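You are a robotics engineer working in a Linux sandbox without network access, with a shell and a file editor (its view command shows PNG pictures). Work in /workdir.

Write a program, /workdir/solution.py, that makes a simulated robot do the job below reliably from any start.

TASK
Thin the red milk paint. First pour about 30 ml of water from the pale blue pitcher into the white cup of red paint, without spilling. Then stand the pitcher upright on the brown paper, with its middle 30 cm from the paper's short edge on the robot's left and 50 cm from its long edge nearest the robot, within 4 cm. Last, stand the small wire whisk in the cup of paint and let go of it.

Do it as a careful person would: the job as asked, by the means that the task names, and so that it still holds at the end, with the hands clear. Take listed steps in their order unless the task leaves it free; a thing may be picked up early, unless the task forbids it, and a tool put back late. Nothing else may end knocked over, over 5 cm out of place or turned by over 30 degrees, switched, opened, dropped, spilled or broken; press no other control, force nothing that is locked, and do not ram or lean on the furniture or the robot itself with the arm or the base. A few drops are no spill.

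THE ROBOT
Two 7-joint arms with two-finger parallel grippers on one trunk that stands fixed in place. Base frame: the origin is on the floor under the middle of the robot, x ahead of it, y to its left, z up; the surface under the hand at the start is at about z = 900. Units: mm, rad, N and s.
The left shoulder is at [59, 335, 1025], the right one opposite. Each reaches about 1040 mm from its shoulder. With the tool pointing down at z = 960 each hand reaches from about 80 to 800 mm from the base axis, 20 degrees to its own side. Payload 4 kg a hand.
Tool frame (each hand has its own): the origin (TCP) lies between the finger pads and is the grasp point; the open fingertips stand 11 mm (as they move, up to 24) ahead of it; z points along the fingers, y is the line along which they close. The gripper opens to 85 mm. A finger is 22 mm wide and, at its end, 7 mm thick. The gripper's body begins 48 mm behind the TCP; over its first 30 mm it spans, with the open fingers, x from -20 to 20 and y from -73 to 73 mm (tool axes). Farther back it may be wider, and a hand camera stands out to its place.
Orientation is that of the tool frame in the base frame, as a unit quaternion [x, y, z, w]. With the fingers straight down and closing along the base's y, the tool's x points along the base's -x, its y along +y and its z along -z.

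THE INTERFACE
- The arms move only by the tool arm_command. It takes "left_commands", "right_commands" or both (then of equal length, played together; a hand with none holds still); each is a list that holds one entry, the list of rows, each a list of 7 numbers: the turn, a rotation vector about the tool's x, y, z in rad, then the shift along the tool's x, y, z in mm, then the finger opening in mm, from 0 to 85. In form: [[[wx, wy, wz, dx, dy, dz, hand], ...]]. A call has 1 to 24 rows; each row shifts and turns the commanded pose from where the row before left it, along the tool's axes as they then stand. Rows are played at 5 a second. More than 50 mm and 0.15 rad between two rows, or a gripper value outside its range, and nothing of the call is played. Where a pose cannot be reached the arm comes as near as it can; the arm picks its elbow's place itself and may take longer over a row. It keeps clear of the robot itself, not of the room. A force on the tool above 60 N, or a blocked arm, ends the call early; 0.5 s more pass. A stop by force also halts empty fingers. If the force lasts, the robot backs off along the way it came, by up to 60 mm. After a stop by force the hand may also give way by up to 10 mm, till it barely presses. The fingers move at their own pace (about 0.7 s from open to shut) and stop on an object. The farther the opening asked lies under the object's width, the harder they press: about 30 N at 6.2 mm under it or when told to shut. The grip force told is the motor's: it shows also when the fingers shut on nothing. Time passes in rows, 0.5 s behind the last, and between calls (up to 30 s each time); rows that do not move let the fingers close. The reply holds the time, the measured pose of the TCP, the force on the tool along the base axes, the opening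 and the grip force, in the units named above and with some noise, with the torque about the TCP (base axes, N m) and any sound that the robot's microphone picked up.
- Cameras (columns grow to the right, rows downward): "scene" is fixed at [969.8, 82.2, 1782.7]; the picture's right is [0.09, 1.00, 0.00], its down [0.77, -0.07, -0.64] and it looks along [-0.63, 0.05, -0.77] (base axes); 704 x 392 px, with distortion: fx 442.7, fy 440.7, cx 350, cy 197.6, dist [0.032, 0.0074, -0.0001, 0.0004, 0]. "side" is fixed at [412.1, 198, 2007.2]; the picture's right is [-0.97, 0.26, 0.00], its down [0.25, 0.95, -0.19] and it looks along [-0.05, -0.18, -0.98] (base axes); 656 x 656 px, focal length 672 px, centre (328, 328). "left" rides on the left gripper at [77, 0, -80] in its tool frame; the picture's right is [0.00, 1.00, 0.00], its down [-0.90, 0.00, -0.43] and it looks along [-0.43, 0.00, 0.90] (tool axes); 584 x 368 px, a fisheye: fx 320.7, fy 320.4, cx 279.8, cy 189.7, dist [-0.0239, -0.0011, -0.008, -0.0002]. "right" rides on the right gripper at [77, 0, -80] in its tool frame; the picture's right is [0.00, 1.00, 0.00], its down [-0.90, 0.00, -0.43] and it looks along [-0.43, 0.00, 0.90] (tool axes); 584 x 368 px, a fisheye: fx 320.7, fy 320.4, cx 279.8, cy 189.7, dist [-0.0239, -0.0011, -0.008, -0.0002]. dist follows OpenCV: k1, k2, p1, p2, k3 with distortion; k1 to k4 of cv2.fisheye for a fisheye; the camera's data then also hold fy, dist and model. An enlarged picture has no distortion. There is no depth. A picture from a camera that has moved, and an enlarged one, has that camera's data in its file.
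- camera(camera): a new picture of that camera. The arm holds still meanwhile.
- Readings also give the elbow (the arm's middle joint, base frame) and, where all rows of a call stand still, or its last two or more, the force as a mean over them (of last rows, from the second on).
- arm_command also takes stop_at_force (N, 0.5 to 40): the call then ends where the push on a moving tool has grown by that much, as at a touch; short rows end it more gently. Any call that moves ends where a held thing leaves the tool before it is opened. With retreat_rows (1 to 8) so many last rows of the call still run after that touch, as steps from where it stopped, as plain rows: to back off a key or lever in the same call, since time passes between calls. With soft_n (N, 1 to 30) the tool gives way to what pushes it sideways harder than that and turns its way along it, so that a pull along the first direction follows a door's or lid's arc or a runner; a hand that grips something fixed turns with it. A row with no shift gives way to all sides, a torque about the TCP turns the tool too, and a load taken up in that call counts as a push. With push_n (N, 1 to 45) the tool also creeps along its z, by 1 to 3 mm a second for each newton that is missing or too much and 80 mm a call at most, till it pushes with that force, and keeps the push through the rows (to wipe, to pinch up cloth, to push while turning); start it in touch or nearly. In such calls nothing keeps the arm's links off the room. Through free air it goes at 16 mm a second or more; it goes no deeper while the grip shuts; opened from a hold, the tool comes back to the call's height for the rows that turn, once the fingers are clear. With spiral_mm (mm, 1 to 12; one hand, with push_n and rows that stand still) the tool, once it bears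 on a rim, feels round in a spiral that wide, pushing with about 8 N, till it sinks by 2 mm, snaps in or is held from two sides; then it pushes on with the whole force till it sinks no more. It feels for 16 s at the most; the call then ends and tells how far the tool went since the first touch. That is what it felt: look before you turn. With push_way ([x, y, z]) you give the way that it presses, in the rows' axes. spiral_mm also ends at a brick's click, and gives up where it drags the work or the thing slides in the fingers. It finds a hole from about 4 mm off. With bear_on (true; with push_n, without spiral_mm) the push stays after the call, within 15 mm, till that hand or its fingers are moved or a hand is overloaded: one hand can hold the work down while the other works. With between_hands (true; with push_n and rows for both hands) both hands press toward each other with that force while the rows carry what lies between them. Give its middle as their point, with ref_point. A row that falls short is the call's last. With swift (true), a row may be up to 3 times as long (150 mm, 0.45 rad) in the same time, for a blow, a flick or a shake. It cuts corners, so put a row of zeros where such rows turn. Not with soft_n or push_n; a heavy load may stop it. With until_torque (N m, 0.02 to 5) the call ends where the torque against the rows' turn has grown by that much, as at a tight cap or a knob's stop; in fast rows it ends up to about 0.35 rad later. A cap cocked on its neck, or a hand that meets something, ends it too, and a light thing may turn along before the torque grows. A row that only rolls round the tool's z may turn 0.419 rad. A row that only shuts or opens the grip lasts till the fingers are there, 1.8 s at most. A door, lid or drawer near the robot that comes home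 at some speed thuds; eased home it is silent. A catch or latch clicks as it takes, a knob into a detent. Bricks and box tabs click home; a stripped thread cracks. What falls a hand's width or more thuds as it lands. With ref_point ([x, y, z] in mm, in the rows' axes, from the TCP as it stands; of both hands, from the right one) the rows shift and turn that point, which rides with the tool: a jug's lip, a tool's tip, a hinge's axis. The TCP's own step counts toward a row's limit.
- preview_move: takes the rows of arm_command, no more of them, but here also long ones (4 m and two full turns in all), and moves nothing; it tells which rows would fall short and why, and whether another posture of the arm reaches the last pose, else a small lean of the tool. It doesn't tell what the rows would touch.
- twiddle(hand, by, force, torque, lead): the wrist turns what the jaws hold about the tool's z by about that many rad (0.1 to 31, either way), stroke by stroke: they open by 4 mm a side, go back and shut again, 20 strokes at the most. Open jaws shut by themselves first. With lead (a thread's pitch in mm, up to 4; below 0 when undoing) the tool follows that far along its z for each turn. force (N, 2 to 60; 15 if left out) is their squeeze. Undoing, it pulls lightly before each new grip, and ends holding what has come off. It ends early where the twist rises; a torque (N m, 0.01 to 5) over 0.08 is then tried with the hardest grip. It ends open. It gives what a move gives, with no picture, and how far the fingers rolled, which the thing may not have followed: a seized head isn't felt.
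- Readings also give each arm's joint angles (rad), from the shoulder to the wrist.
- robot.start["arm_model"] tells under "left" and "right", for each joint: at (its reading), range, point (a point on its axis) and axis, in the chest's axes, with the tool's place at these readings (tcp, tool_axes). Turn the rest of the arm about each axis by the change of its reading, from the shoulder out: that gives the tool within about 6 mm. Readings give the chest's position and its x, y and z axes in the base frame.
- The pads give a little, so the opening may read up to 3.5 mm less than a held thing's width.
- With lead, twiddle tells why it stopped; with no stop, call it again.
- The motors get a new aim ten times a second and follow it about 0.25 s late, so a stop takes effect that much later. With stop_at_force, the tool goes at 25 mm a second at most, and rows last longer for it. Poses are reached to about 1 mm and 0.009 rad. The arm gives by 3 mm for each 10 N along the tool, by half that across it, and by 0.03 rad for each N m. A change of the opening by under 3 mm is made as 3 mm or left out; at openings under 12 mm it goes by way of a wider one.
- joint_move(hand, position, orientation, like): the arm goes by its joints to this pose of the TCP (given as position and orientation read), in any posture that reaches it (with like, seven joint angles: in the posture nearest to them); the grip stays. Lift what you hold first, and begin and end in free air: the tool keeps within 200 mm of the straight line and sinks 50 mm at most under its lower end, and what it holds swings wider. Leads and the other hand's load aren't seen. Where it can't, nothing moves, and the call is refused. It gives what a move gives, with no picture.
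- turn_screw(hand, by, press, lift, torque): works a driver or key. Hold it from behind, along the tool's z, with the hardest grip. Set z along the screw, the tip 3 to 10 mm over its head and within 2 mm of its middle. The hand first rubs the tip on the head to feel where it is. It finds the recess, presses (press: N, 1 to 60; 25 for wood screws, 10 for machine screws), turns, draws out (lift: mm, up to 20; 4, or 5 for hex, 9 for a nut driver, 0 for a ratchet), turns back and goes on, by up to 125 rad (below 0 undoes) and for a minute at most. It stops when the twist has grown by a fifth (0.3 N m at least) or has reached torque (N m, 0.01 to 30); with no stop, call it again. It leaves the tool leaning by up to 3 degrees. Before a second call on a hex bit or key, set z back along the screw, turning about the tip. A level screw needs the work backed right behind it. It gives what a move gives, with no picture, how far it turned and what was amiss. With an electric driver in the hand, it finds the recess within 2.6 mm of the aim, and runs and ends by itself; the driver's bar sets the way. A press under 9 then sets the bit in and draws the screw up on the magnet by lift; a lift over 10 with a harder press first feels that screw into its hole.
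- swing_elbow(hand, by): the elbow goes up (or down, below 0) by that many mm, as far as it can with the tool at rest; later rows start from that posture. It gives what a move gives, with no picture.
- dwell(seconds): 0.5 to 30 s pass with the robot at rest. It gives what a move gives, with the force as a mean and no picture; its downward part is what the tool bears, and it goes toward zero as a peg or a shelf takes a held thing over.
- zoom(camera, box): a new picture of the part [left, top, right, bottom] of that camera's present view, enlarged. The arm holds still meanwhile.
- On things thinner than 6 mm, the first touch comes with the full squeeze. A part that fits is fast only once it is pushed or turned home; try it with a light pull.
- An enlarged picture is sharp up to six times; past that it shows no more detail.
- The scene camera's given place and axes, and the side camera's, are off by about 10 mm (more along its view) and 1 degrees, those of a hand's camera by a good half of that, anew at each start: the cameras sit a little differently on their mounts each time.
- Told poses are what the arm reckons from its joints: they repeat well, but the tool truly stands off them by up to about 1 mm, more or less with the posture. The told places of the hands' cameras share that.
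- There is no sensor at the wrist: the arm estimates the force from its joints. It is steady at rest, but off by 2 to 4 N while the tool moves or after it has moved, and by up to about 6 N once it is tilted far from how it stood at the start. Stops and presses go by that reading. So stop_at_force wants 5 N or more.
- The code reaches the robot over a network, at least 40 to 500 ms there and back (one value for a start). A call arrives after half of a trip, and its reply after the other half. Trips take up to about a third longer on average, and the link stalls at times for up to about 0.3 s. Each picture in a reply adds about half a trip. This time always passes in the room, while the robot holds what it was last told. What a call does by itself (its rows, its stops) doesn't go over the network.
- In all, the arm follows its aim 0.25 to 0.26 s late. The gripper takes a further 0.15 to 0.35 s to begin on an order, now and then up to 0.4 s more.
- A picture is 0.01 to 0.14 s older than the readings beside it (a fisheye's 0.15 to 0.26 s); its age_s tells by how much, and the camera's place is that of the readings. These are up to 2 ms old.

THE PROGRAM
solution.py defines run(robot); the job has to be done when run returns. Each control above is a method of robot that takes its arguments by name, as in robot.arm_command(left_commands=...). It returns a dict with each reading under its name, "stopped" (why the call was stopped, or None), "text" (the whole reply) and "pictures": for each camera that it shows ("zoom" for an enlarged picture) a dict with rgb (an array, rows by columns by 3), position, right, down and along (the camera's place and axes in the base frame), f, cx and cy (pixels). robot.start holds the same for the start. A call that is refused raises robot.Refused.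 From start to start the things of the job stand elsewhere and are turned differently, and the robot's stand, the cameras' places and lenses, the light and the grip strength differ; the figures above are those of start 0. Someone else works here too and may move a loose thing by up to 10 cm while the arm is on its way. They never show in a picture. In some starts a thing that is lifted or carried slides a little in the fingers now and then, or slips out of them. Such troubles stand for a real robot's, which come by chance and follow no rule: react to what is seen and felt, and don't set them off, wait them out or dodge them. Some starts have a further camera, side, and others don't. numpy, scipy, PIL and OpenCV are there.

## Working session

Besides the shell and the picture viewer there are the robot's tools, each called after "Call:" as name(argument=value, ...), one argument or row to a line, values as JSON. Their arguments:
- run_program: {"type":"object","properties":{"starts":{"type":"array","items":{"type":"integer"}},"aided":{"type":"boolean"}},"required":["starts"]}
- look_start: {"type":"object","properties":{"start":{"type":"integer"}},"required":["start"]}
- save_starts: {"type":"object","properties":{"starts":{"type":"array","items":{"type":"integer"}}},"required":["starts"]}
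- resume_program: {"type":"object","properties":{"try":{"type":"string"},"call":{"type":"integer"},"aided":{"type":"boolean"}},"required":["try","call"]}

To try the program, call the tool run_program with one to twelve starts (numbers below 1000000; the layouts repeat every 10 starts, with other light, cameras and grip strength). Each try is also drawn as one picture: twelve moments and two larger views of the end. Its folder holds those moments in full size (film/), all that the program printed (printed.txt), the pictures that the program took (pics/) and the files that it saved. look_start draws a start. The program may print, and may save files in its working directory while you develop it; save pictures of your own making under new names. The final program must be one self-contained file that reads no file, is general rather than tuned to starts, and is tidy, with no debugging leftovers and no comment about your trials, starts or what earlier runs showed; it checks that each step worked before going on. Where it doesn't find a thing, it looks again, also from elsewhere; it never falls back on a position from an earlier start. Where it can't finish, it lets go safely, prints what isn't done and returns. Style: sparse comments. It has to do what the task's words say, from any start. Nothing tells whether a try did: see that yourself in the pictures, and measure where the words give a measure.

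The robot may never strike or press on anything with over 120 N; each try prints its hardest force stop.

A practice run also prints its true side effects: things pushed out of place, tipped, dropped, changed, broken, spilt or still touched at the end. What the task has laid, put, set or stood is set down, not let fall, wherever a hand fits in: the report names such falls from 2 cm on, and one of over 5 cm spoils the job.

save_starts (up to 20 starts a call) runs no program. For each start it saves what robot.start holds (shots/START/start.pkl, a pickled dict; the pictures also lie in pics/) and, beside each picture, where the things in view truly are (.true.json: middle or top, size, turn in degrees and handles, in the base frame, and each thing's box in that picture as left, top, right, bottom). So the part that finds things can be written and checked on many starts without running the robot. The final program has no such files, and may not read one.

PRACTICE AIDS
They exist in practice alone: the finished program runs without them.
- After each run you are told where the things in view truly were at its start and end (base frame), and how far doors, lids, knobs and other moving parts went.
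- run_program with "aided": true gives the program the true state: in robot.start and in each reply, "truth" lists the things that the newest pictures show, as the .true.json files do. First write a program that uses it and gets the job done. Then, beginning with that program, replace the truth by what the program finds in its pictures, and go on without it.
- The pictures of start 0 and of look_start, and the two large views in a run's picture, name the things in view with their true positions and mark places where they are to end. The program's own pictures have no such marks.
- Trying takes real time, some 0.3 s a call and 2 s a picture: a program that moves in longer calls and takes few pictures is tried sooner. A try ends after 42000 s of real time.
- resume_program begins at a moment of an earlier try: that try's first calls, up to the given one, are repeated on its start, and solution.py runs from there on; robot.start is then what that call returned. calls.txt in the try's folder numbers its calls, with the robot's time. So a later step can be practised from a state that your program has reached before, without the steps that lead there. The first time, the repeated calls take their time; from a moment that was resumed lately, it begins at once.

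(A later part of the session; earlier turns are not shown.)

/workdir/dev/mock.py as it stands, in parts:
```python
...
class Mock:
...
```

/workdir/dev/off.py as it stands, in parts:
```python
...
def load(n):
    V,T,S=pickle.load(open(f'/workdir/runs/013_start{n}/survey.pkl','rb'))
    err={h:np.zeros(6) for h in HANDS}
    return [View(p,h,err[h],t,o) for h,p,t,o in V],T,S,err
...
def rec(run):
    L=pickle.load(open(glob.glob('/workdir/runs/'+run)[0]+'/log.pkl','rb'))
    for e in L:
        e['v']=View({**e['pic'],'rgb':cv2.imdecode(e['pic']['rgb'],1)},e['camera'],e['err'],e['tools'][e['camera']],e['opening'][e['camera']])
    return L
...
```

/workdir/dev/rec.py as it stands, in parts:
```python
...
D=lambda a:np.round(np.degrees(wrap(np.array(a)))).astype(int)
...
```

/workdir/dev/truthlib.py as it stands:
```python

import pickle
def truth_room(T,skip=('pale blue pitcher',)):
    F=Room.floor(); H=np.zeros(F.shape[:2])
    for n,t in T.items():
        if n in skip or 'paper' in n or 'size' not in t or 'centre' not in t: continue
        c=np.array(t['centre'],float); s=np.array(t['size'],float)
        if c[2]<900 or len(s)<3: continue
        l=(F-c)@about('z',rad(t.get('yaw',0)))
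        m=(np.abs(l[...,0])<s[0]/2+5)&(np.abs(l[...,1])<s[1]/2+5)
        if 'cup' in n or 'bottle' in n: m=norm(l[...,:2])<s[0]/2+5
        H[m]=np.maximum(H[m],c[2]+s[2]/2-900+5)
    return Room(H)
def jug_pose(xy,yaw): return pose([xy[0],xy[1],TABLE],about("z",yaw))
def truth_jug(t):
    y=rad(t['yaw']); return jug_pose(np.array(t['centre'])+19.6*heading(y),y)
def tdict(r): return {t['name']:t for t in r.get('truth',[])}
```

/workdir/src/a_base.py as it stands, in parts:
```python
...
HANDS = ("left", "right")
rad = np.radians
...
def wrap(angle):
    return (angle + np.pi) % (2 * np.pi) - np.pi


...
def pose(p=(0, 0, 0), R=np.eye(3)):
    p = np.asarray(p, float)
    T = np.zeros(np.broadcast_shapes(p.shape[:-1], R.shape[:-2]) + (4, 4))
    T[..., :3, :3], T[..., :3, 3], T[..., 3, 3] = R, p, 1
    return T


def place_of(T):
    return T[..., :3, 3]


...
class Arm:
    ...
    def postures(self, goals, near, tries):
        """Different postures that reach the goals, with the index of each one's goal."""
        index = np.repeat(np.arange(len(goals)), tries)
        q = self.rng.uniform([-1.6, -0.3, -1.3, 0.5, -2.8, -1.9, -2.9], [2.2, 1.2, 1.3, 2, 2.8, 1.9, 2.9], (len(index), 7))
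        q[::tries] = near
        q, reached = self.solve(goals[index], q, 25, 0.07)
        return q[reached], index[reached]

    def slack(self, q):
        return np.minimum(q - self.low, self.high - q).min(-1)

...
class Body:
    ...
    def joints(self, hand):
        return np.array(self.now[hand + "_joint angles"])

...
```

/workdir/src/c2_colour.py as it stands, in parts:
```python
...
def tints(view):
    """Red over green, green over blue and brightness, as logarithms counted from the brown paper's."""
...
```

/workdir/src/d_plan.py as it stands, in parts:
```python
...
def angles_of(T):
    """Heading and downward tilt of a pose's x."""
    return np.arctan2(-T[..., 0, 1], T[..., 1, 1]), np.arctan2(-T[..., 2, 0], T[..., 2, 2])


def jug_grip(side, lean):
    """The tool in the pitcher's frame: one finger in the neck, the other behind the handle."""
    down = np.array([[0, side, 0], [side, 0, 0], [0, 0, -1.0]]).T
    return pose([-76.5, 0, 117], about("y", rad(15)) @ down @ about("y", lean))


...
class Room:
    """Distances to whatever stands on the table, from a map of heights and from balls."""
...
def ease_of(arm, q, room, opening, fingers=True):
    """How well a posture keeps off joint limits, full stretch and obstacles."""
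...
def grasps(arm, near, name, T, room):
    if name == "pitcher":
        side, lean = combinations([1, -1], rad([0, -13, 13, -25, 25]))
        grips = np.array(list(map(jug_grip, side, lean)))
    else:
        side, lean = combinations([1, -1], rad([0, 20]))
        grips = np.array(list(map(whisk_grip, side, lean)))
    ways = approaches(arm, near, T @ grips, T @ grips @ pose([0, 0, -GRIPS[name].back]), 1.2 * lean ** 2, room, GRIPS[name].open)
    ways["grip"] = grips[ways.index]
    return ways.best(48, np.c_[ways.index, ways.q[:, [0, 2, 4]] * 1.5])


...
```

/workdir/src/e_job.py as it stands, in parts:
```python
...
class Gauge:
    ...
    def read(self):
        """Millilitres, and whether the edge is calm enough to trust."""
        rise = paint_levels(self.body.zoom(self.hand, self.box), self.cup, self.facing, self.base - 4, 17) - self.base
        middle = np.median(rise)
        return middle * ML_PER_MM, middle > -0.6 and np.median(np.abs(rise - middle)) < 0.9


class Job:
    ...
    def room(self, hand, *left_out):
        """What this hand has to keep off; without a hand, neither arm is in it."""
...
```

```bash
cd /workdir; cat src/c3_find.py; cat dev/rec.py; cat dev/off.py; cat dev/build.sh dev/show.sh; cat dev/t22.py; cat dev/lm.py; ls runs
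```

```text
# ---------------------------------------------------------------- finding things

def disc(inner, outer, step):
    reach = np.arange(-(outer // step), outer // step + 1) * step
    distance = np.hypot(*np.meshgrid(reach, reach))
    kernel = ((distance >= inner) & (distance <= outer)).astype(np.float32)
    return kernel / kernel.sum()


def best_spot(score, grid):
    i = np.unravel_index(score.argmax(), score.shape)
    return grid[i], score[i]


def find_jug(views):
    step = 5.0
    grid = table_grid(step)
    score = sum(cv2.filter2D(layer(views, "blue", grid + height * UP)[0], -1, disc(0, radius, step))
                for height, radius in ((20, 52), (60, 64), (120, 48))) / 3
    spot, score = best_spot(score, grid)
    if score < 0.45:
        return None
    views = sorted(views, key=lambda view: norm(view.eye - spot))[:6]
    T, _ = fit_shape(views, "blue", JUG_BODY, pose(spot), [20, 20, 0, 0, 0, 0], (25, 10))
    turned, covered = T @ pose(R=about("z", rad(np.arange(0, 360, 8.0)))), 0
    for view in views:
        gain = (2 * colour(view, "blue") - 0.8) * view.free * (1 - silhouette(view, T, JUG_BODY[:-2]))
        covered = covered + np.array([gain[silhouette(view, J, JUG_BODY[-2:] + JUG_EAR) > 0].sum() for J in turned])
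    return refind_jug(views, turned[covered.argmax()])


def refind_jug(views, T):
    T, share = fit_shape(views, "blue", JUG, T, [15, 15, 0, 0, 0, 0.2])
    return T if share > 0.55 else None


def find_cup(views):
    """A pale rim with red paint under it."""
    step = 4.0
    grid = table_grid(step)
    paint = cv2.filter2D(layer(views, "red", grid + 44 * UP)[0], -1, disc(0, 40, step))
    rim = cv2.filter2D(layer(views, "pale", grid + CUP_RIM * UP)[0], -1, disc(50, 60, step))
    spot, score = best_spot(np.minimum(paint, 0.6) * rim, grid)
    return refind_cup(views, pose(spot)) if score > 0.12 else None


def refind_cup(views, T):
    """Lays a ring on the bright ridge of the rim."""
    reach = np.arange(-95, 96.0)
    grid = place_of(T) + np.stack(np.meshgrid(reach, reach, CUP_RIM, indexing="ij"), -1)[:, :, 0]
    total, weights = 0.0, 1e-9
    for view in views:
        pixels = view.project(grid)
        image = view.sample(np.log(view.rgb[..., 2] + 8), pixels)
        ridge = np.clip(10 * (cv2.GaussianBlur(image, (0, 0), 1) - cv2.GaussianBlur(image, (0, 0), 4)), -1, 1)
        weight = ndimage.minimum_filter(view.usable(pixels), 7) * (300 / norm(view.eye - place_of(T))) ** 4
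        total, weights = total + weight * ridge, weights + weight
    kernel = disc(CUP_RADIUS - 1.5, CUP_RADIUS + 1.5, 1.0)
    shown = cv2.filter2D((weights > 1e-6).astype(np.float32), -1, kernel)
    score = (cv2.filter2D((total / weights).astype(np.float32), -1, kernel) / np.maximum(shown, 0.4))[65:-65, 65:-65]
    peak = summit(score)
    return None if peak is None or score.max() < 0.45 else shifted(T, np.r_[peak - 30, 0])


def find_whisk(views):
    """The whisk lying on the table: a thin red bar with pale wires at one end."""
    step = 2.0
    grid = table_grid(step, TABLE + 8)
    red, pale = layer(views, "red", grid)[0], layer(views, "pale", grid)[0]
    i, j = np.nonzero(red > 0.5)
    if not len(i):
        return None
    yaws = rad(np.arange(0, 360, 4.0))

    def probe(image, xs, ys):
        offsets = np.einsum("yab,pb->pya", about("z", yaws), [[x, y, 0] for x in xs for y in ys]) / step
        padded = np.pad(image, 60)
        return sum(padded[i[:, None] + 60 + o[:, 0], j[:, None] + 60 + o[:, 1]] for o in np.round(offsets).astype(int)) / len(offsets)

    length = np.linspace(-36, 36, 7)
    score = probe(red, length, [0]) - probe(red, length, [-10, 10]) - probe(red, [-50, 52, 60], [0]) \
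        + np.minimum(probe(pale, [52, 60, 68, 76], [-2, 2]), 0.4)
    k, y = np.unravel_index(score.argmax(), score.shape)
    if score[k, y] < 0.6:
        return None
    return refind_whisk(views, pose(grid[i[k], j[k]], about("z", yaws[y]) @ about("y", -rad(4.5))))


def refind_whisk(views, T):
    T, share = fit_shape(views, "red", WHISK_HANDLE, T, [6, 6, 0, 0, 0, 0.1], (7, 4, 3))
    return T if share > 0.55 else None


FIND = {"pitcher": find_jug, "cup": find_cup, "whisk": find_whisk}
REFIND = {"pitcher": refind_jug, "cup": refind_cup, "whisk": refind_whisk}


def largest(mask):
    labels, _ = ndimage.label(ndimage.binary_opening(mask, iterations=2))
    return labels == 1 + np.bincount(labels.ravel(), minlength=2)[1:].argmax()


def fit_line(along, across):
    """Slope and offset of the line that most of the points lie on."""
    offsets = across - np.outer(np.linspace(-0.3, 0.3, 61), along)
    votes = np.exp(-0.5 * ((offsets[:, :, None] - offsets[:, None]) / 6) ** 2).sum(2)
    s, k = np.unravel_index(votes.argmax(), votes.shape)
    close = np.abs(offsets[s] - offsets[s, k]) < 12
    return np.polyfit(along[close], across[close], 1)


def find_stand(views):
    """The place on the paper where the pitcher is to stand."""
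    step = 4.0
    grid = table_grid(step) - [30, 0, 0]
    paper, seen = layer(views, "paper", grid)
    sheet = largest(paper > 0.5)
    rows, columns = np.flatnonzero(sheet.sum(1) > 40), np.flatnonzero(sheet.sum(0) > 40)
    last, first = sheet.shape[1] - 1 - sheet[rows, ::-1].argmax(1), sheet[:, columns].argmax(0)
    left = grid[rows, last][seen[rows, np.minimum(last + 3, sheet.shape[1] - 1)]]
    near = grid[first, columns][seen[np.maximum(first - 3, 0), columns]]
    if min(len(left), len(near)) < 30:
        return None
    (a, left_at), (b, near_at) = fit_line(left[:, 0], left[:, 1] + step / 2), fit_line(near[:, 1], near[:, 0] - step / 2)
    return np.r_[np.linalg.solve([[-a, 1], [1, -b]], [left_at - FROM_LEFT * np.hypot(1, a), near_at + FROM_NEAR * np.hypot(1, b)]), TABLE]


def height_map(views, things):
    """Heights of what else is on the table: space is taken where no view shows paper through it."""
    floor = Room.floor()
    sheet = np.argwhere(largest(layer(views, "paper", floor)[0] > 0.4))[:, ::-1].astype(np.int32)
    sheet = cv2.fillConvexPoly(np.zeros(floor.shape[:2], np.float32), cv2.convexHull(sheet), 1)
    inner = cv2.erode(sheet, np.ones((3, 3)))
    cells = floor[:, :, None] + (np.arange(22) + 0.5)[:, None] * Room.CELL * UP
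    clear, taken = 0, 0
    for view in views:
        pixels = view.project(cells)
        known = cv2.dilate(sum(silhouette(view, T, SHAPES[name]) for name, T in things.items()), np.ones((9, 9)))
        ground = (view.on_plane(pixels, TABLE) - Room.LOW)[..., 1::-1] / Room.CELL
        telling = (view.sample(view.free * (known == 0), pixels) > 0.99) & (view.sample(inner, ground) > 0.5)
        bare = view.sample(cv2.erode(colour(view, "paper"), np.ones((3, 3))), pixels) > 0.5
        clear, taken = clear + (telling & bare), taken + (telling & ~bare)
    heights = np.cumprod((clear == 0) & (taken >= 2), 2).sum(2) * Room.CELL
    heights[:, np.flatnonzero(sheet.sum(0) > 20).max() + 9:] = UNSURVEYED_HEIGHT
    return ndimage.maximum_filter(heights, 3)


def paint_levels(view, cup, facing, low, high):
    """The height at which the paint ends on the cup's inner wall, at several places round the heading given."""
    heights = low[:, None] + np.arange(0, high, 0.1)
    directions = heading(facing[:, None] + rad(np.linspace(-4, 4, 7)))
    points = place_of(cup) + directions[:, :, None] * (43 + 0.11 * heights)[:, None, :, None] + heights[:, None, :, None] * UP
    rgb = view.sample(view.rgb, view.project(points)).mean(1) + 4
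    rise = ndimage.gaussian_filter1d(np.log(rgb[..., 1] / rgb[..., 0]), 6, axis=1, order=1, mode="nearest")
    return heights[np.arange(len(heights)), rise.argmax(1)]

import pickle,sys,time,traceback
np.set_printoptions(linewidth=200,suppress=True,precision=2)
LOG=[]; TRUTH={}; JOB=[]; VIEWS=[]
def tjug():
    t=TRUTH.get('pale blue pitcher'); return t and (np.array(t['centre'],float),t['yaw'],t['tilt'])
def say(*a): print('%5.1f'%JOB[0].body.now['time'],*a)
_call=Body.call
def call(self,name,**a):
    try: r=_call(self,name,**a)
    except self.robot.Refused as e: say('REFUSED',name,str(e)[:120]); raise
    for t in r.get('truth',[]) or []: TRUTH[t['name']]=t
    if r.get('stopped'): say('STOP',name,str(r['stopped'])[:100])
    if 'sound' in r.get('text','') or 'heard' in r.get('text',''): say('SOUND',[l for l in r['text'].splitlines() if 'sound' in l or 'heard' in l])
    return r
Body.call=call
_view=Body.view
def view(self,camera,p):
    v=_view(self,camera,p); j=JOB[0]; f=sys._getframe(2); tag=f.f_code.co_name if f.f_code.co_name[0]!='<' else f.f_back.f_code.co_name
    LOG.append(dict(tag=tag,time=self.now['time'],camera=camera,pic={**p,'rgb':cv2.imencode('.png',np.ascontiguousarray(p['rgb']))[1]},err=self.mount_error[camera],tools={h:self.tool(h) for h in HANDS},opening={h:self.opening(h) for h in HANDS},q={h:self.joints(h) for h in HANDS},truth=dict(TRUTH),at=dict(j.at),held=j.held,grip=j.grip,bearing=None if j.hold is None else j.hold.bearing))
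    return v
Body.view=view
_fit=fit_shape; SH=[0]
def fit_shape(*a,**k):
    T,s=_fit(*a,**k); SH[0]=s; return T,s
def errs(name,T):
    if name=='pitcher' and tjug():
        c,y,t=tjug(); yaw,tilt=angles_of(T); return 'err %s yaw %.1f tilt %.1f/%d'%(np.round((carry(T,np.array([[-19.6,0,78.]]))[0]-c)@about('z',yaw),1),np.degrees(wrap(yaw-rad(y))),np.degrees(np.arccos(min(T[2,2],1))),t)
    t=TRUTH.get({'cup':'paint cup','whisk':'mini whisk'}.get(name))
    if t: return 'err %s tilt %s'%(np.round(carry(T,np.array([[36.5 if name=='whisk' else 0,0,0]]))[0,:2]-t['centre'][:2],1),t['tilt'])
    return ''
def wrapm(cls,name,after=None,before=None):
    f=getattr(cls,name)
    def g(self,*a,**k):
        if before: before(self,*a)
        r=f(self,*a,**k)
        if after: after(self,r,*a)
        return r
    setattr(cls,name,g)
D=lambda a:np.round(np.degrees(wrap(np.array(a)))).astype(int)
wrapm(Job,'__init__',lambda s,r,*a:JOB.append(s))
wrapm(Job,'survey',lambda s,r:say('survey',len(LOG),*[n+' '+errs(n,T) for n,T in s.at.items()],s.stand.round()))
wrapm(Job,'confirm',lambda s,r,h,n:say('confirm',n,errs(n,s.at[n]),'share %.2f'%SH[0] if n!='cup' else ''))
wrapm(Job,'search',lambda s,r,h,n,x:say('search',n,errs(n,s.at[n])),lambda s,h,n,x:say('searching',n,'share %.2f'%SH[0]))
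wrapm(Job,'see_grip',lambda s,r,*h:say('grip',len(h),errs('pitcher',s.pose_of('pitcher')),'share %.2f'%SH[0],'turn',np.degrees(rotvec(axes_of(s.grip@inv(G0[0])))).round(1),'open',s.body.opening(s.worker),'z %.0f'%(place_of(s.pose_of('pitcher'))[2]-TABLE)))
G0=[None]
def _lv(s): G0[0]=s.grip
wrapm(Job,'level_jug',None,_lv)
wrapm(Job,'rated_holds',lambda s,r,J:say('holds',D(angles_of(J)[0]),D(r.bearing[:1]),r.merit[:1]))
wrapm(Job,'press',lambda s,r:say('press',D(s.hold.bearing),D(s.hold.pitch),s.body.force(s.holder),s.unloaded))
wrapm(Job,'travel',lambda s,r,h,w:say('travel',h,None if r is None else {k:(D(r[k]).tolist() if k in('yaw','handle','roll','bearing') else round(float(r[k]),2)) for k in('index','yaw','handle','roll','bearing','ease','cost') if k in r}) if r is None or 'index' in r else None)
WAY=[None]
def _pl(s,r,n,p):
    WAY[0]=r; say('way',n,{k:(D(r[k]).tolist() if k in('yaw','handle','roll') else round(float(r[k]),2)) for k in('yaw','swing','handle','roll','ease','cost') if k in r},'open',s.body.opening(s.worker))
wrapm(Job,'planned',_pl)
wrapm(Job,'carry_jug',lambda s,r,route:say('carried dq',(s.body.joints(s.worker)-WAY[0].postures[len(route)]) if WAY[0] is not None else ''))
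wrapm(Job,'set_down',lambda s,r,T:say('set down dz %.1f'%(place_of(s.body.tool(s.worker)@inv(s.grip))[2]-place_of(T)[2])))
wrapm(Job,'stand_whisk',lambda s,r:say('whisk share %.2f'%SH[0],TRUTH.get('mini whisk'),TRUTH.get('paint cup')))
def _rd(s,r):
    j=JOB[0]; c=TRUTH.get('paint cup',{}); say('gauge tilt %.1f'%np.degrees(angles_of(j.pose_of('pitcher'))[1]),'ml %.1f'%r[0],r[1],'Fz %.0f'%(j.body.force(j.holder)[2]-j.unloaded),j.body.opening(j.worker),c.get('centre'),c.get('tilt'),'real %.0f'%(time.time()-T0))
wrapm(Gauge,'read',_rd)
wrapm(Gauge,'__init__',lambda s,r,*a:say('base',s.base.round(1)))
if DRY:
    def meter(self,yaw):
        self.aim(yaw,FIRST_TILT); g=Gauge(self.body,self.holder,self.at['cup'],self.hold.bearing)
        self.tip(yaw,FIRST_TILT,rad(45),.03); g.read(); self.see_grip(self.worker,self.holder); self.tip(yaw,rad(45),FIRST_TILT,.03); self.poured=30
    Job.meter=meter
_run=run
def run(robot):
    global T0
    T0=time.time(); out=sys.stdout; sys.stdout=open('out.txt','w',buffering=1)
    for t in robot.start.get('truth',[]) or []: TRUTH[t['name']]=t
    try: _run(robot)
    except Exception: traceback.print_exc(file=sys.stdout)
    finally:
        say('end real %.1f min'%((time.time()-T0)/60)); sys.stdout=out; pickle.dump(LOG,open('log.pkl','wb'))
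import pickle,sys,time,glob
for f in sorted(glob.glob('/workdir/src/[a-d]*.py')): exec(compile(open(f).read(),f,'exec'))
def load(n):
    V,T,S=pickle.load(open(f'/workdir/runs/013_start{n}/survey.pkl','rb'))
    err={h:np.zeros(6) for h in HANDS}
    return [View(p,h,err[h],t,o) for h,p,t,o in V],T,S,err
def mont(ims,cols,name='m.png',s=1):
    ims=[np.clip(i,0,255).astype(np.uint8) for i in ims]; ims=[np.dstack([i]*3) if i.ndim==2 else i for i in ims]
    H=max(i.shape[0] for i in ims); W=max(i.shape[1] for i in ims); ims=[np.pad(i,((0,H-i.shape[0]),(0,W-i.shape[1]),(0,0))) for i in ims]
    while len(ims)%cols: ims.append(ims[0]*0)
    im=np.vstack([np.hstack(ims[i:i+cols]) for i in range(0,len(ims),cols)])[...,::-1]
    cv2.imwrite('/workdir/dev/'+name,cv2.resize(im,None,fx=s,fy=s,interpolation=cv2.INTER_AREA))
def cal(n):
    V,T,S,err=load(n); E=pickle.load(open('/workdir/dev/errs.pkl','rb'))[n]
    for h in HANDS: err[h][:]=E[h]
    return V,T,S
exec(open('/workdir/dev/truthlib.py').read())
def rec(run):
    L=pickle.load(open(glob.glob('/workdir/runs/'+run)[0]+'/log.pkl','rb'))
    for e in L:
        e['v']=View({**e['pic'],'rgb':cv2.imdecode(e['pic']['rgb'],1)},e['camera'],e['err'],e['tools'][e['camera']],e['opening'][e['camera']])
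    return L
def label(im,t):
    im=np.ascontiguousarray(np.clip(im,0,255).astype(np.uint8)); cv2.putText(im,t,(4,22),0,.7,(255,255,0),2); return im
def draw(im,v,T,shape,col=(255,0,0)):
    pts,_=outline(v,T,shape)
    for p in v.project(carry(T,pts)).clip(-9,2000): cv2.circle(im,tuple(p.astype(int)),1,col,-1)
    return im
#!/bin/sh
# build.sh dry|wet|final
cd /workdir; cat src/[a-e]*.py > solution.py
[ "$1" = dry ] && { echo "DRY=True"; cat dev/rec.py; } >> solution.py
[ "$1" = wet ] && { echo "DRY=False"; cat dev/rec.py; } >> solution.py
python3 -m py_compile solution.py && wc -l solution.py
#!/bin/sh
cd /workdir; for D in runs/$1*; do echo == $D; cat $D/out.txt $D/printed.txt 2>/dev/null | grep -E "${2:-.}" | sed "s/  */ /g; s/\[ /[/g; s/ \]/]/g; s/'//g" | cut -c1-${3:-170}; done
exec(open('/workdir/dev/off.py').read()); exec(compile(open('/workdir/src/e_job.py').read(),'e_job','exec'))
sys.path.insert(0,'/workdir/dev'); from mock import Mock
np.set_printoptions(linewidth=200,suppress=True,precision=2)
R=pickle.load(open('/workdir/dev/rooms.pkl','rb')); D=lambda a:np.round(np.degrees(wrap(a))).astype(int)
for n in map(int,sys.argv[1:]):
    j=Job(Mock(n)); j.at,j.stand,H=R[n]; j.fixed=Room(H); t=time.time()
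    w=j.rated_holds(j.at['pitcher']); print(n,'direct',D(w.bearing[:3]),D(w.pitch[:3]),w.ease[:3],w.merit[:3],'%.1fs'%(time.time()-t))
    spot=j.spare_spot(j.stand+[-90,150,0]); ways=j.placing_at(spot)(j.grasps_of('pitcher'),j.at['pitcher'])
    ends = ways.best(7, wrap(angles_of(ways.path[:, -2])[0]) / rad(60))
    print('   relay',spot,D(angles_of(ends.path[:,-2])[0]),ends.merit,np.array([j.rated_holds(T).merit.max(initial=-9) for T in ends.path[:,-2]]),'%.1fs'%(time.time()-t))
exec(open('/workdir/dev/off.py').read())
ims=[]
for run in sys.argv[1].split(','):
  for i,e in enumerate(rec(run)):
    tag,t,cam=e['tag'],e['time'],e['camera']
    if eval(sys.argv[4]):
        v=e['v']; im=label(v.rgb,'%d %s %.0f'%(i,tag,t))
        if e['held']=='pitcher' and len(sys.argv)>5: draw(im,v,e['tools']['left']@inv(e['grip']),JUG)
        s=min(584/im.shape[1],368/im.shape[0]); ims.append(cv2.resize(im,None,fx=s,fy=s,interpolation=cv2.INTER_AREA))
mont(ims,int(sys.argv[2]),s=float(sys.argv[3])); print(len(ims))
002_start5
003_start0
004_start0
005_start0
006_start5
007_start5
008_start5
009_start5
010_start8
011_start8
012_start4
012_start8
013_start20
013_start21
013_start22
013_start23
013_start24
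013_start25
013_start26
013_start27
013_start28
013_start29
014_start4
015_start4
016_start4
017_start4
018_start4
019_start4
020_start4
021_start4
023_start24
023_start4
023_start44
023_start94
024_start14
024_start24
025_start14
025_start24
025_start4
026_start14
026_start24
026_start34
026_start4
026_start44
026_start54
026_start74
026_start84
026_start94
027_start14
027_start24
027_start34
027_start4
027_start44
027_start74
027_start84
028_start0
028_start2
028_start8
```

```bash
cd /workdir; cat > dev/t23.py <<'E'
exec(open('/workdir/dev/off.py').read())
np.set_printoptions(linewidth=200,suppress=True,precision=2)
for run in ['028_start0','028_start2','028_start8']:
    L=rec(run); print(run)
    for cam in HANDS:
        out=[]
        for i,e in enumerate(L):
            if e['camera']!=cam: continue
            v=e['v']; r,g,b=np.moveaxis(np.log(cv2.GaussianBlur(v.rgb,(0,0),.7)+5),-1,0); im=np.dstack([r-g,g-b,g])
            ref=im[5,5]-tints(v)[:,5,5]
            out.append('%d%s:%s'%(i,e['tag'][0],' '.join('%.2f'%x for x in ref)))
        print(' ',cam,' | '.join(out))
E
python -W ignore dev/t23.py; sed -i 's/rad(\[0, -13, 13, -25, 25\])/rad([0, -13, 13])/' src/d_plan.py; (python -W ignore dev/t22.py 0 1 2 3 4 > /tmp/a.txt & python -W ignore dev/t22.py 5 6 7 8 9 > /tmp/b.txt; wait; cat /tmp/a.txt /tmp/b.txt)
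```

```text
028_start0
  left 0l:0.13 0.21 4.90 | 1l:0.12 0.20 4.92 | 2l:0.14 0.21 4.85 | 3l:0.12 0.20 4.91 | 11c:0.11 0.19 5.01 | 12c:0.11 0.19 5.00 | 13s:0.11 0.19 4.95 | 14s:0.12 0.21 4.84 | 15s:0.14 0.21 4.86 | 16s:0.16 0.22 4.47 | 17s:0.15 0.29 4.20 | 18s:0.14 0.29 4.27 | 23s:0.15 0.30 4.24 | 25s:0.16 0.22 4.65 | 26l:0.13 0.21 4.85 | 27l:0.12 0.20 4.96 | 28l:0.12 0.20 5.00 | 29c:0.18 0.21 4.48 | 30c:0.16 0.21 4.57 | 31s:0.15 0.21 4.58 | 32s:0.18 0.22 4.62 | 33s:0.15 0.22 4.76 | 34s:0.14 0.22 4.78 | 35c:0.14 0.22 4.88 | 36c:0.19 0.21 4.67 | 37l:0.13 0.21 4.85 | 38l:0.14 0.21 4.77 | 39l:0.14 0.21 4.75 | 40c:0.16 0.20 4.69 | 41c:0.17 0.20 4.54 | 42s:0.21 0.21 4.53
  right 4l:0.14 0.19 4.81 | 5l:0.15 0.19 4.84 | 6l:0.14 0.19 4.82 | 7l:0.13 0.17 4.88 | 8l:0.11 0.14 4.99 | 9c:0.13 0.17 5.07 | 10c:0.12 0.17 4.93 | 19s:0.12 0.15 5.03 | 20_:0.12 0.15 5.00 | 21_:0.17 0.19 4.72 | 22r:0.17 0.19 4.69 | 24s:0.11 0.14 5.00
028_start2
  left 0l:0.09 0.14 4.81 | 1l:0.09 0.14 4.80 | 2l:0.09 0.14 4.71 | 3l:0.09 0.14 4.81 | 11c:0.09 0.13 4.81 | 12c:0.09 0.13 4.77 | 13s:0.09 0.14 4.77 | 14s:0.09 0.14 4.75 | 15s:-0.13 -0.05 5.15 | 16s:-0.13 -0.05 5.32 | 17s:-0.13 -0.05 5.25 | 22s:-0.13 -0.05 5.27 | 24s:0.09 0.14 4.83 | 25s:0.09 0.14 4.72 | 26s:0.09 0.14 4.71 | 27c:0.09 0.13 4.83 | 28c:0.09 0.11 4.70 | 29c:0.07 0.10 4.72 | 30s:0.09 0.12 4.82
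  right 4l:0.11 0.15 4.80 | 5l:0.11 0.15 4.75 | 6l:0.11 0.14 4.79 | 7l:0.10 0.13 4.83 | 8l:0.09 0.10 4.86 | 9c:0.09 0.11 5.02 | 10c:0.08 0.11 5.00 | 18s:0.10 0.13 4.88 | 19_:0.10 0.13 4.89 | 20_:0.07 0.08 4.87 | 21r:0.07 0.08 4.94 | 23s:0.10 0.14 4.89
028_start8
  left 0l:0.07 0.13 4.94 | 1l:0.07 0.12 4.99 | 2l:0.08 0.13 5.00 | 3l:0.06 0.11 4.98 | 9c:0.07 0.13 4.90 | 10c:0.06 0.13 4.98 | 11s:0.06 0.12 4.94 | 12s:0.06 0.13 4.88 | 13s:0.07 0.13 4.95 | 14s:0.07 0.13 4.97 | 15c:0.07 0.13 5.08 | 18c:0.07 0.12 5.02 | 19c:0.06 0.12 5.02 | 20s:0.06 0.13 5.02 | 21s:0.07 0.13 5.08 | 22s:0.07 0.13 5.07 | 23s:0.06 0.12 5.07 | 24s:0.05 0.10 5.05 | 25s:0.05 0.09 5.11 | 26c:0.04 0.07 5.13 | 27l:0.07 0.13 4.99 | 28l:0.07 0.12 4.97 | 29l:0.06 0.11 4.97 | 30c:0.06 0.13 5.05 | 31c:0.06 0.12 5.03 | 32s:0.06 0.13 5.07 | 33s:0.07 0.12 4.97 | 34s:-0.07 -0.05 4.18 | 35s:0.06 0.18 4.57 | 36s:0.07 0.18 4.50 | 41s:0.07 0.18 4.56 | 43s:-0.07 -0.05 4.16 | 44s:0.08 0.13 4.75 | 45s:0.09 0.14 4.83 | 46c:0.09 0.14 4.77 | 47c:0.09 0.12 4.79 | 48c:0.04 0.07 5.02 | 49s:0.09 0.13 4.65
  right 4l:0.11 0.17 4.79 | 5l:0.11 0.17 4.82 | 6l:0.11 0.17 4.79 | 7l:0.09 0.15 4.94 | 8l:0.07 0.11 5.01 | 16c:0.11 0.16 4.82 | 17c:0.11 0.17 4.69 | 37s:0.10 0.15 4.93 | 38_:0.10 0.16 4.91 | 39_:0.11 0.17 4.93 | 40r:0.11 0.17 4.88 | 42s:0.10 0.15 4.91
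0 direct [-70 -60 -90] [8 8 8] [0.68 0.65 0.98] [0.06 0.03 0.03] 3.8s
   relay [564.15 207.07 900.  ] [  99   87  159 -177 -141  -81   27] [1.   0.99 0.97 0.96 0.95 0.92 0.91] [0.21 0.06 0.23 0.28 0.27 0.19 0.07] 38.1s
1 direct [-70 -70 -70] [8 8 8] [1. 1. 1.] [0.21 0.21 0.21] 4.8s
   relay [560.49 259.56 900.  ] [  89  101  161 -175 -139  -79   29] [1.   0.99 0.97 0.96 0.94 0.93 0.91] [0.51 0.45 0.54 0.55 0.52 0.48 0.07] 43.4s
2 direct [-110 -110 -110] [8 8 8] [1. 1. 1.] [0.56 0.56 0.56] 3.9s
   relay [561.23 159.74 900.  ] [-105 -153  171  147  -81   87   27] [1.   0.98 0.96 0.95 0.93 0.9  0.67] [ 0.57  0.59  0.54  0.52  0.37  0.45 -0.44] 36.5s
3 direct [-50 -70 -60] [8 8 8] [0.89 0.41 0.71] [-0.22 -0.25 -0.32] 2.9s
   relay [560.21 158.76 900.  ] [-137 -161  175  -89  139   79   19] [0.94 0.93 0.92 0.92 0.9  0.83 0.58] [-0.23  0.24  0.23 -0.33  0.18  0.27  0.33] 24.6s
4 direct [-70 -70 -70] [ 8  8 16] [0.8  0.79 1.  ] [0.31 0.3  0.27] 5.2s
   relay [561.54 260.07 900.  ] [ 160  148 -176 -140   88  -80   28] [1.   0.99 0.99 0.97 0.97 0.95 0.88] [ 0.33  0.29  0.34  0.28  0.06  0.35 -0.18] 42.1s
5 direct [-60 -60 -70] [8 8 8] [0.63 0.63 0.65] [0.07 0.07 0.03] 4.1s
   relay [559.89 210.84 900.  ] [  76  100  160 -176 -140   28  -80] [1.   0.99 0.96 0.95 0.94 0.92 0.9 ] [0.1  0.11 0.38 0.39 0.4  0.12 0.34] 40.8s
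6 direct [-40 -50 -60] [8 8 8] [1.   0.94 0.9 ] [0.26 0.24 0.21] 2.0s
   relay [562.24 216.81 900.  ] [  39   27   99  159 -177 -141] [0.77 0.77 0.74 0.72 0.71 0.69] [0.46 0.47 0.3  0.27 0.22 0.22] 21.9s
7 direct [-60 -50 -70] [ 8 16  8] [1.   1.   0.69] [-2.3  -2.45 -2.48] 1.1s
   relay [612.   260.32 900.  ] [] [] [] 1.6s
8 direct [-70 -70 -70] [ 8  8 16] [0.91 0.91 1.  ] [-0.19 -0.19 -0.31] 2.5s
   relay [562.44 257.98 900.  ] [ -70  -94 -154  170  146  -22   86] [0.94 0.93 0.9  0.89 0.88 0.79 0.26] [-0.11 -0.21  0.08  0.12 -0.1  -0.37  0.17] 33.6s
9 direct [-100 -100 -100] [8 8 8] [1. 1. 1.] [0.27 0.27 0.27] 3.6s
   relay [561.14 158.55 900.  ] [ -61  -97 -157  179  107   47   23] [0.62 0.6  0.57 0.55 0.54 0.53 0.51] [ 0.43  0.57  0.59  0.51  0.48 -0.15 -0.46] 33.0s
```

```bash
cd /workdir; cat > dev/t24.py <<'E'
exec(open('/workdir/dev/off.py').read()); exec(compile(open('/workdir/src/e_job.py').read(),'e_job','exec'))
sys.path.insert(0,'/workdir/dev'); from mock import Mock
np.set_printoptions(linewidth=200,suppress=True,precision=2)
R=pickle.load(open('/workdir/dev/rooms.pkl','rb')); D=lambda a:np.round(np.degrees(wrap(a))).astype(int)
n=7
j=Job(Mock(n)); j.at,j.stand,H=R[n]; j.fixed=Room(H); T=j.at['pitcher']; print(place_of(T),D(angles_of(T)[0]))
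for hand in HANDS:
  arm=j.body.arms[hand]; room=j.room(None,'pitcher'); print(hand,arm.low,arm.high)
  for side in (1,-1):
    for lean in (0,-13,13,-25,25):
        g=jug_grip(side,rad(lean)); out=[]
        for back in (0,50,80):
            q,i=arm.postures((T@g@pose([0,0,-back]))[None],j.body.joints(hand),100)
            if len(q):
                e=ease_of(arm,q,room,85,False); k=e.argmax(); out.append('%d: n%d e%.2f q3 %.2f sl %.2f'%(back,len(q),e[k],q[k,3],arm.slack(q[k])))
            else: out.append('%d: none'%back)
        print(side,lean,out)
E
python -W ignore dev/t24.py; ls runs/028_start0 shots | head -50
```

```text
[727.83 212.84 900.  ] -171
left [-3.05 -2.2  -3.05  0.03 -3.05 -2.04 -3.05] [3.05 2.2  3.05 2.53 3.05 2.04 3.05]
1 0 ['0: n69 e-0.43 q3 0.13 sl 0.09', '50: none', '80: none']
1 -13 ['0: none', '50: none', '80: none']
1 13 ['0: n80 e0.49 q3 0.49 sl 0.34', '50: n75 e0.26 q3 0.40 sl 0.31', '80: n75 e0.02 q3 0.31 sl 0.26']
1 -25 ['0: none', '50: none', '80: none']
1 25 ['0: n81 e0.83 q3 0.63 sl 0.32', '50: n79 e0.72 q3 0.59 sl 0.26', '80: n81 e0.62 q3 0.55 sl 0.42']
-1 0 ['0: n54 e-0.48 q3 0.11 sl 0.07', '50: none', '80: none']
-1 -13 ['0: n78 e0.48 q3 0.49 sl 0.42', '50: n80 e0.26 q3 0.40 sl 0.33', '80: n70 e0.02 q3 0.31 sl 0.26']
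-1 13 ['0: none', '50: none', '80: none']
-1 -25 ['0: n79 e0.83 q3 0.63 sl 0.45', '50: n81 e0.72 q3 0.59 sl 0.29', '80: n79 e0.60 q3 0.54 sl 0.26']
-1 25 ['0: none', '50: none', '80: none']
right [-3.05 -2.2  -3.05  0.03 -3.05 -2.04 -3.05] [3.05 2.2  3.05 2.53 3.05 2.04 3.05]
1 0 ['0: none', '50: none', '80: none']
1 -13 ['0: none', '50: none', '80: none']
1 13 ['0: none', '50: none', '80: none']
1 -25 ['0: none', '50: none', '80: none']
1 25 ['0: none', '50: none', '80: none']
-1 0 ['0: none', '50: none', '80: none']
-1 -13 ['0: none', '50: none', '80: none']
-1 13 ['0: none', '50: none', '80: none']
-1 -25 ['0: none', '50: none', '80: none']
-1 25 ['0: none', '50: none', '80: none']
runs/028_start0:
calls.txt
film
film.png
log.pkl
out.txt
pics
printed.txt
solution.py

shots:
0
1
10
11
12
13
14
15
16
17
18
19
2
24
3
34
4
44
5
54
6
64
7
74
8
84
9
94
```

```bash
cd /workdir; dev/show.sh 028 'grip|travel|STOP|Trying|way |press' 150
```

```text
== runs/028_start0
 72.7 travel right {index: 54.0, bearing: -90, ease: 1.0, cost: 0.9}
 89.2 press -90 8 [2.3 -1.6 19.3] 1.6
 95.2 travel left {index: 9.0, yaw: 3, ease: 0.79, cost: 0.44}
111.1 grip 1 err [-0.4 0.7 -0.6] yaw 1.1 tilt 9.4/9 share 0.93 turn [8.2 -3.5 -6.7] open 60.0 z 11
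114.1 grip 1 err [-1.1 0.2 0.2] yaw 0.1 tilt 0.5/1 share 0.92 turn [8.3 -3.4 -6.5] open 60.0 z 19
116.0 way pitcher {yaw: 4, swing: -1.68, ease: 0.37, cost: 0.16} open 60.0
120.8 grip 1 err [0.1 0.3 1.5] yaw 0.1 tilt 0.6/1 share 0.92 turn [8.3 -3.2 -7.1] open 60.0 z 65
125.5 grip 1 err [0.7 0.8 1.3] yaw 1.9 tilt 30.6/30 share 0.73 turn [12.8 -5. -10.1] open 58.9 z 85
129.7 grip 1 err [0.3 -0.3 -0.3] yaw 0.4 tilt 37.9/37 share 0.89 turn [13.4 -4.9 -9.3] open 58.9 z 75
129.7 grip 2 err [0.8 0.3 3.4] yaw 0.1 tilt 36.8/37 share 0.82 turn [12.9 -3.8 -9.4] open 58.9 z 78
136.2 grip 2 err [1. 0.5 2.] yaw -0.7 tilt 44.5/46 share 0.78 turn [13.3 -3.4 -9.3] open 58.9 z 79
140.2 way pitcher {swing: 1.68, ease: 0.99, cost: 0.23} open 58.9
144.6 grip 1 err [0.3 1.2 0.6] yaw 1.2 tilt 21.9/21 share 0.85 turn [16. -4.2 -11.1] open 58.3 z 90
148.1 STOP arm_command stopped in row 7 (left hand): the held thing left the tool; the commanded pose is now the measured o
Trying again: the pitcher is not in the hand.
177.7 travel left {index: 7.0, ease: 1.0, cost: 0.19}
192.8 grip 1 err [-0.4 0.4 2.] yaw 1.9 tilt 1.8/1 share 0.77 turn [0.7 -1.5 -1.9] open 59.7 z 22
194.8 way pitcher {swing: 0.63, ease: 1.0, cost: 0.09} open 59.7
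198.7 grip 1 err [-1.4 1. 0.3] yaw -0.2 tilt 2.8/1 share 0.81 turn [1.7 0.7 -0.2] open 59.7 z 17
202.2 grip 1 err [-1.2 1.3 0.1] yaw -0.3 tilt 0.9/2 share 0.84 turn [2.5 1.2 -0.1] open 59.7 z 18
206.2 grip 1 err [-1.7 1.3 1.2] yaw -0.6 tilt 0.5/3 share 0.83 turn [3. 2. -0.1] open 59.7 z 19
210.4 STOP arm_command stopped in row 7 (left hand): the force on the tool changed by as much as was asked; the commanded p
225.5 travel left {index: 0.0, handle: 150, roll: -50, ease: 0.32, cost: 0.19}
Trying again: the whisk was not where it had been seen.
254.2 travel left {index: 2.0, handle: 150, roll: -50, ease: 0.35, cost: 0.18}
269.4 way whisk {handle: 150, roll: -50, ease: 0.35, cost: 0.11} open 9.9
281.6 press -90 8 [-0.1 -1.5 22.4] 1.6
== runs/028_start2
 68.2 travel right {index: 48.0, bearing: -120, ease: 0.85, cost: 0.59}
 80.3 press -120 8 [2.5 -0.5 20.9] 3.7
 94.7 travel left {index: 6.0, yaw: -165, ease: 1.0, cost: 0.35}
106.7 grip 1 err [-0.9 1. 0.9] yaw 0.8 tilt 1.1/1 share 0.81 turn [0.1 -0.6 -1.2] open 59.2 z 21
107.7 way pitcher {yaw: -165, swing: -1.05, ease: 1.0, cost: 0.09} open 59.2
111.1 grip 1 err [-0.5 0.8 -1.] yaw 1.8 tilt 3.1/1 share 0.83 turn [-1.8 -2.7 -2.2] open 59.2 z 16
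114.6 grip 1 err [-1.6 1.3 0.4] yaw 2.5 tilt 28.2/26 share 0.00 turn [-1.8 -2.7 -2.2] open 59.2 z 58
118.1 grip 1 err [-1.3 1. 0.6] yaw 2.5 tilt 38.2/36 share 0.00 turn [-1.8 -2.7 -2.2] open 59.2 z 77
118.1 grip 2 err [-1.3 1. 0.6] yaw 2.5 tilt 38.2/36 share 0.15 turn [-1.8 -2.7 -2.2] open 59.2 z 77
121.2 grip 2 err [-1.2 0.7 0.4] yaw 2.4 tilt 44.8/42 share 0.20 turn [-1.8 -2.7 -2.2] open 59.2 z 80
123.5 way pitcher {swing: 0.63, ease: 0.76, cost: 0.2} open 59.2
127.5 grip 1 err [-1.6 1.5 -1.8] yaw 1.4 tilt 21.3/18 share 0.84 turn [-2.5 -3.1 -2.] open 59.2 z 90
130.2 grip 1 err [-1.5 1.7 -2.] yaw 2.0 tilt 1.4/3 share 0.85 turn [-1. -2.4 -2.1] open 59.2 z 48
132.4 grip 1 err [-0.6 1.7 -2.4] yaw 2.2 tilt 1.2/2 share 0.84 turn [-2.1 -3. -2.4] open 59.2 z 32
136.8 STOP arm_command stopped in row 10 (left hand): the force on the tool changed by as much as was asked; the commanded 
150.2 travel left {index: 2.0, handle: 30, roll: 25, ease: 0.35, cost: 0.11}
162.0 way whisk {handle: 45, roll: 50, ease: 0.36, cost: 0.11} open 10.0
174.9 press -120 8 [0.3 -0.5 21.9] 3.7
== runs/028_start8
 78.3 travel left {index: 2.0, ease: 1.0, cost: 0.17}
 91.9 grip 1 err [-0.1 -1.1 2.7] yaw 0.2 tilt 1.2/1 share 0.84 turn [-1.2 -0.1 1.2] open 59.3 z 23
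 93.4 way pitcher {swing: -2.51, ease: 1.0, cost: 0.06} open 59.3
 98.0 grip 1 err [1. -1.7 2.6] yaw -0.4 tilt 0.3/0 share 0.84 turn [-1.4 -0.3 1.2] open 59.3 z 19
102.4 grip 1 err [1.3 -2.1 1.4] yaw -0.5 tilt 0.3/0 share 0.84 turn [-1.4 -0.5 1.2] open 59.3 z 17
105.7 grip 1 err [1.7 -1.9 1.1] yaw 0.3 tilt 0.3/1 share 0.83 turn [-1.1 -0.9 1.2] open 59.3 z 17
109.5 STOP arm_command stopped in row 6 (left hand): the force on the tool changed by as much as was asked; the commanded p
134.4 travel right {index: 58.0, bearing: -70, ease: 0.97, cost: 0.96}
148.9 press -70 8 [-1.8 0. 20.9] 0.7
162.8 travel left {index: 9.0, yaw: 14, ease: 1.0, cost: 0.6}
175.8 grip 1 err [-11. 4.1 -3.3] yaw -25.4 tilt 22.8/14 share 0.68 turn [2.5 23.4 14.1] open 59.3 z 23
179.4 grip 1 err [-16.5 6.2 -2.8] yaw -24.8 tilt 18.4/26 share 0.56 turn [11.6 37.9 11.5] open 59.3 z 26
182.7 grip 1 err [-18.3 6.1 -9.2] yaw -18.8 tilt 5.8/32 share 0.61 turn [19.4 39.4 -0.5] open 58.5 z 14
187.9 grip 1 err [-18.7 6.2 -10.8] yaw -15.0 tilt 4.5/39 share 0.74 turn [22.4 35.1 -7.7] open 58.1 z 12
190.1 grip 1 err [-19.4 6.3 -14.7] yaw -14.6 tilt 0.3/35 share 0.71 turn [22.2 35.4 -7.7] open 58.1 z 15
191.4 grip 1 err [-16.2 5.8 -9.] yaw -14.5 tilt 3.4/35 share 0.69 turn [21. 32.1 -7.5] open 58.1 z 23
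194.4 STOP arm_command stopped in row 2 (left hand): the force on the tool changed by as much as was asked; the commanded p
Trying again: the pitcher was not where it had been seen.
231.6 travel left {index: 7.0, yaw: 15, ease: 0.56, cost: 0.43}
245.6 grip 1 err [0.7 1.7 2.5] yaw 0.5 tilt 0.9/0 share 0.83 turn [1.1 0.2 -0.6] open 59.7 z 24
247.2 way pitcher {yaw: 15, swing: -2.51, ease: 0.45, cost: 0.24} open 59.7
252.0 grip 1 err [-0.1 2.6 3.] yaw 0.6 tilt 3.1/1 share 0.82 turn [2.9 3.1 -0.4] open 59.7 z 65
256.9 grip 1 err [2. 2.1 1.5] yaw -0.4 tilt 28.3/32 share 0.00 turn [2.9 3.1 -0.4] open 59.7 z 104
260.9 grip 1 err [0.2 1.7 1.6] yaw -0.4 tilt 40.2/41 share 0.82 turn [1.5 1. 0.3] open 59.7 z 77
265.2 press -70 8 [0. -0.6 18.3] 0.7
265.2 grip 2 err [-1.5 1.6 -0.1] yaw -1.1 tilt 40.8/41 share 0.83 turn [1.3 0.3 1.2] open 59.7 z 76
270.1 grip 2 err [0.6 2.1 0.6] yaw -0.6 tilt 45.6/45 share 0.71 turn [1.3 -0.3 0.4] open 59.7 z 81
273.1 way pitcher {swing: 0.63, ease: 1.0, cost: 0.21} open 59.7
277.1 grip 1 err [-0.3 1.5 -0.1] yaw -0.3 tilt 21.6/21 share 0.00 turn [1.3 -0.3 0.4] open 59.7 z 93
281.2 grip 1 err [-0. 2.2 3.] yaw 0.8 tilt 1.0/1 share 0.81 turn [1.1 0.5 -0.6] open 59.7 z 67
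284.9 grip 1 err [-0.7 2.1 3.5] yaw 0.5 tilt 0.5/1 share 0.81 turn [1.4 0.5 -0.5] open 59.7 z 19
288.7 STOP arm_command stopped in row 7 (left hand): the force on the tool changed by as much as was asked; the commanded p
303.8 travel left {index: 2.0, handle: 165, roll: -25, ease: 0.36, cost: 0.12}
317.1 way whisk {handle: 165, roll: -25, ease: 0.36, cost: 0.03} open 10.1
325.4 press -70 8 [-2.1 0.6 17.8] 0.7
```

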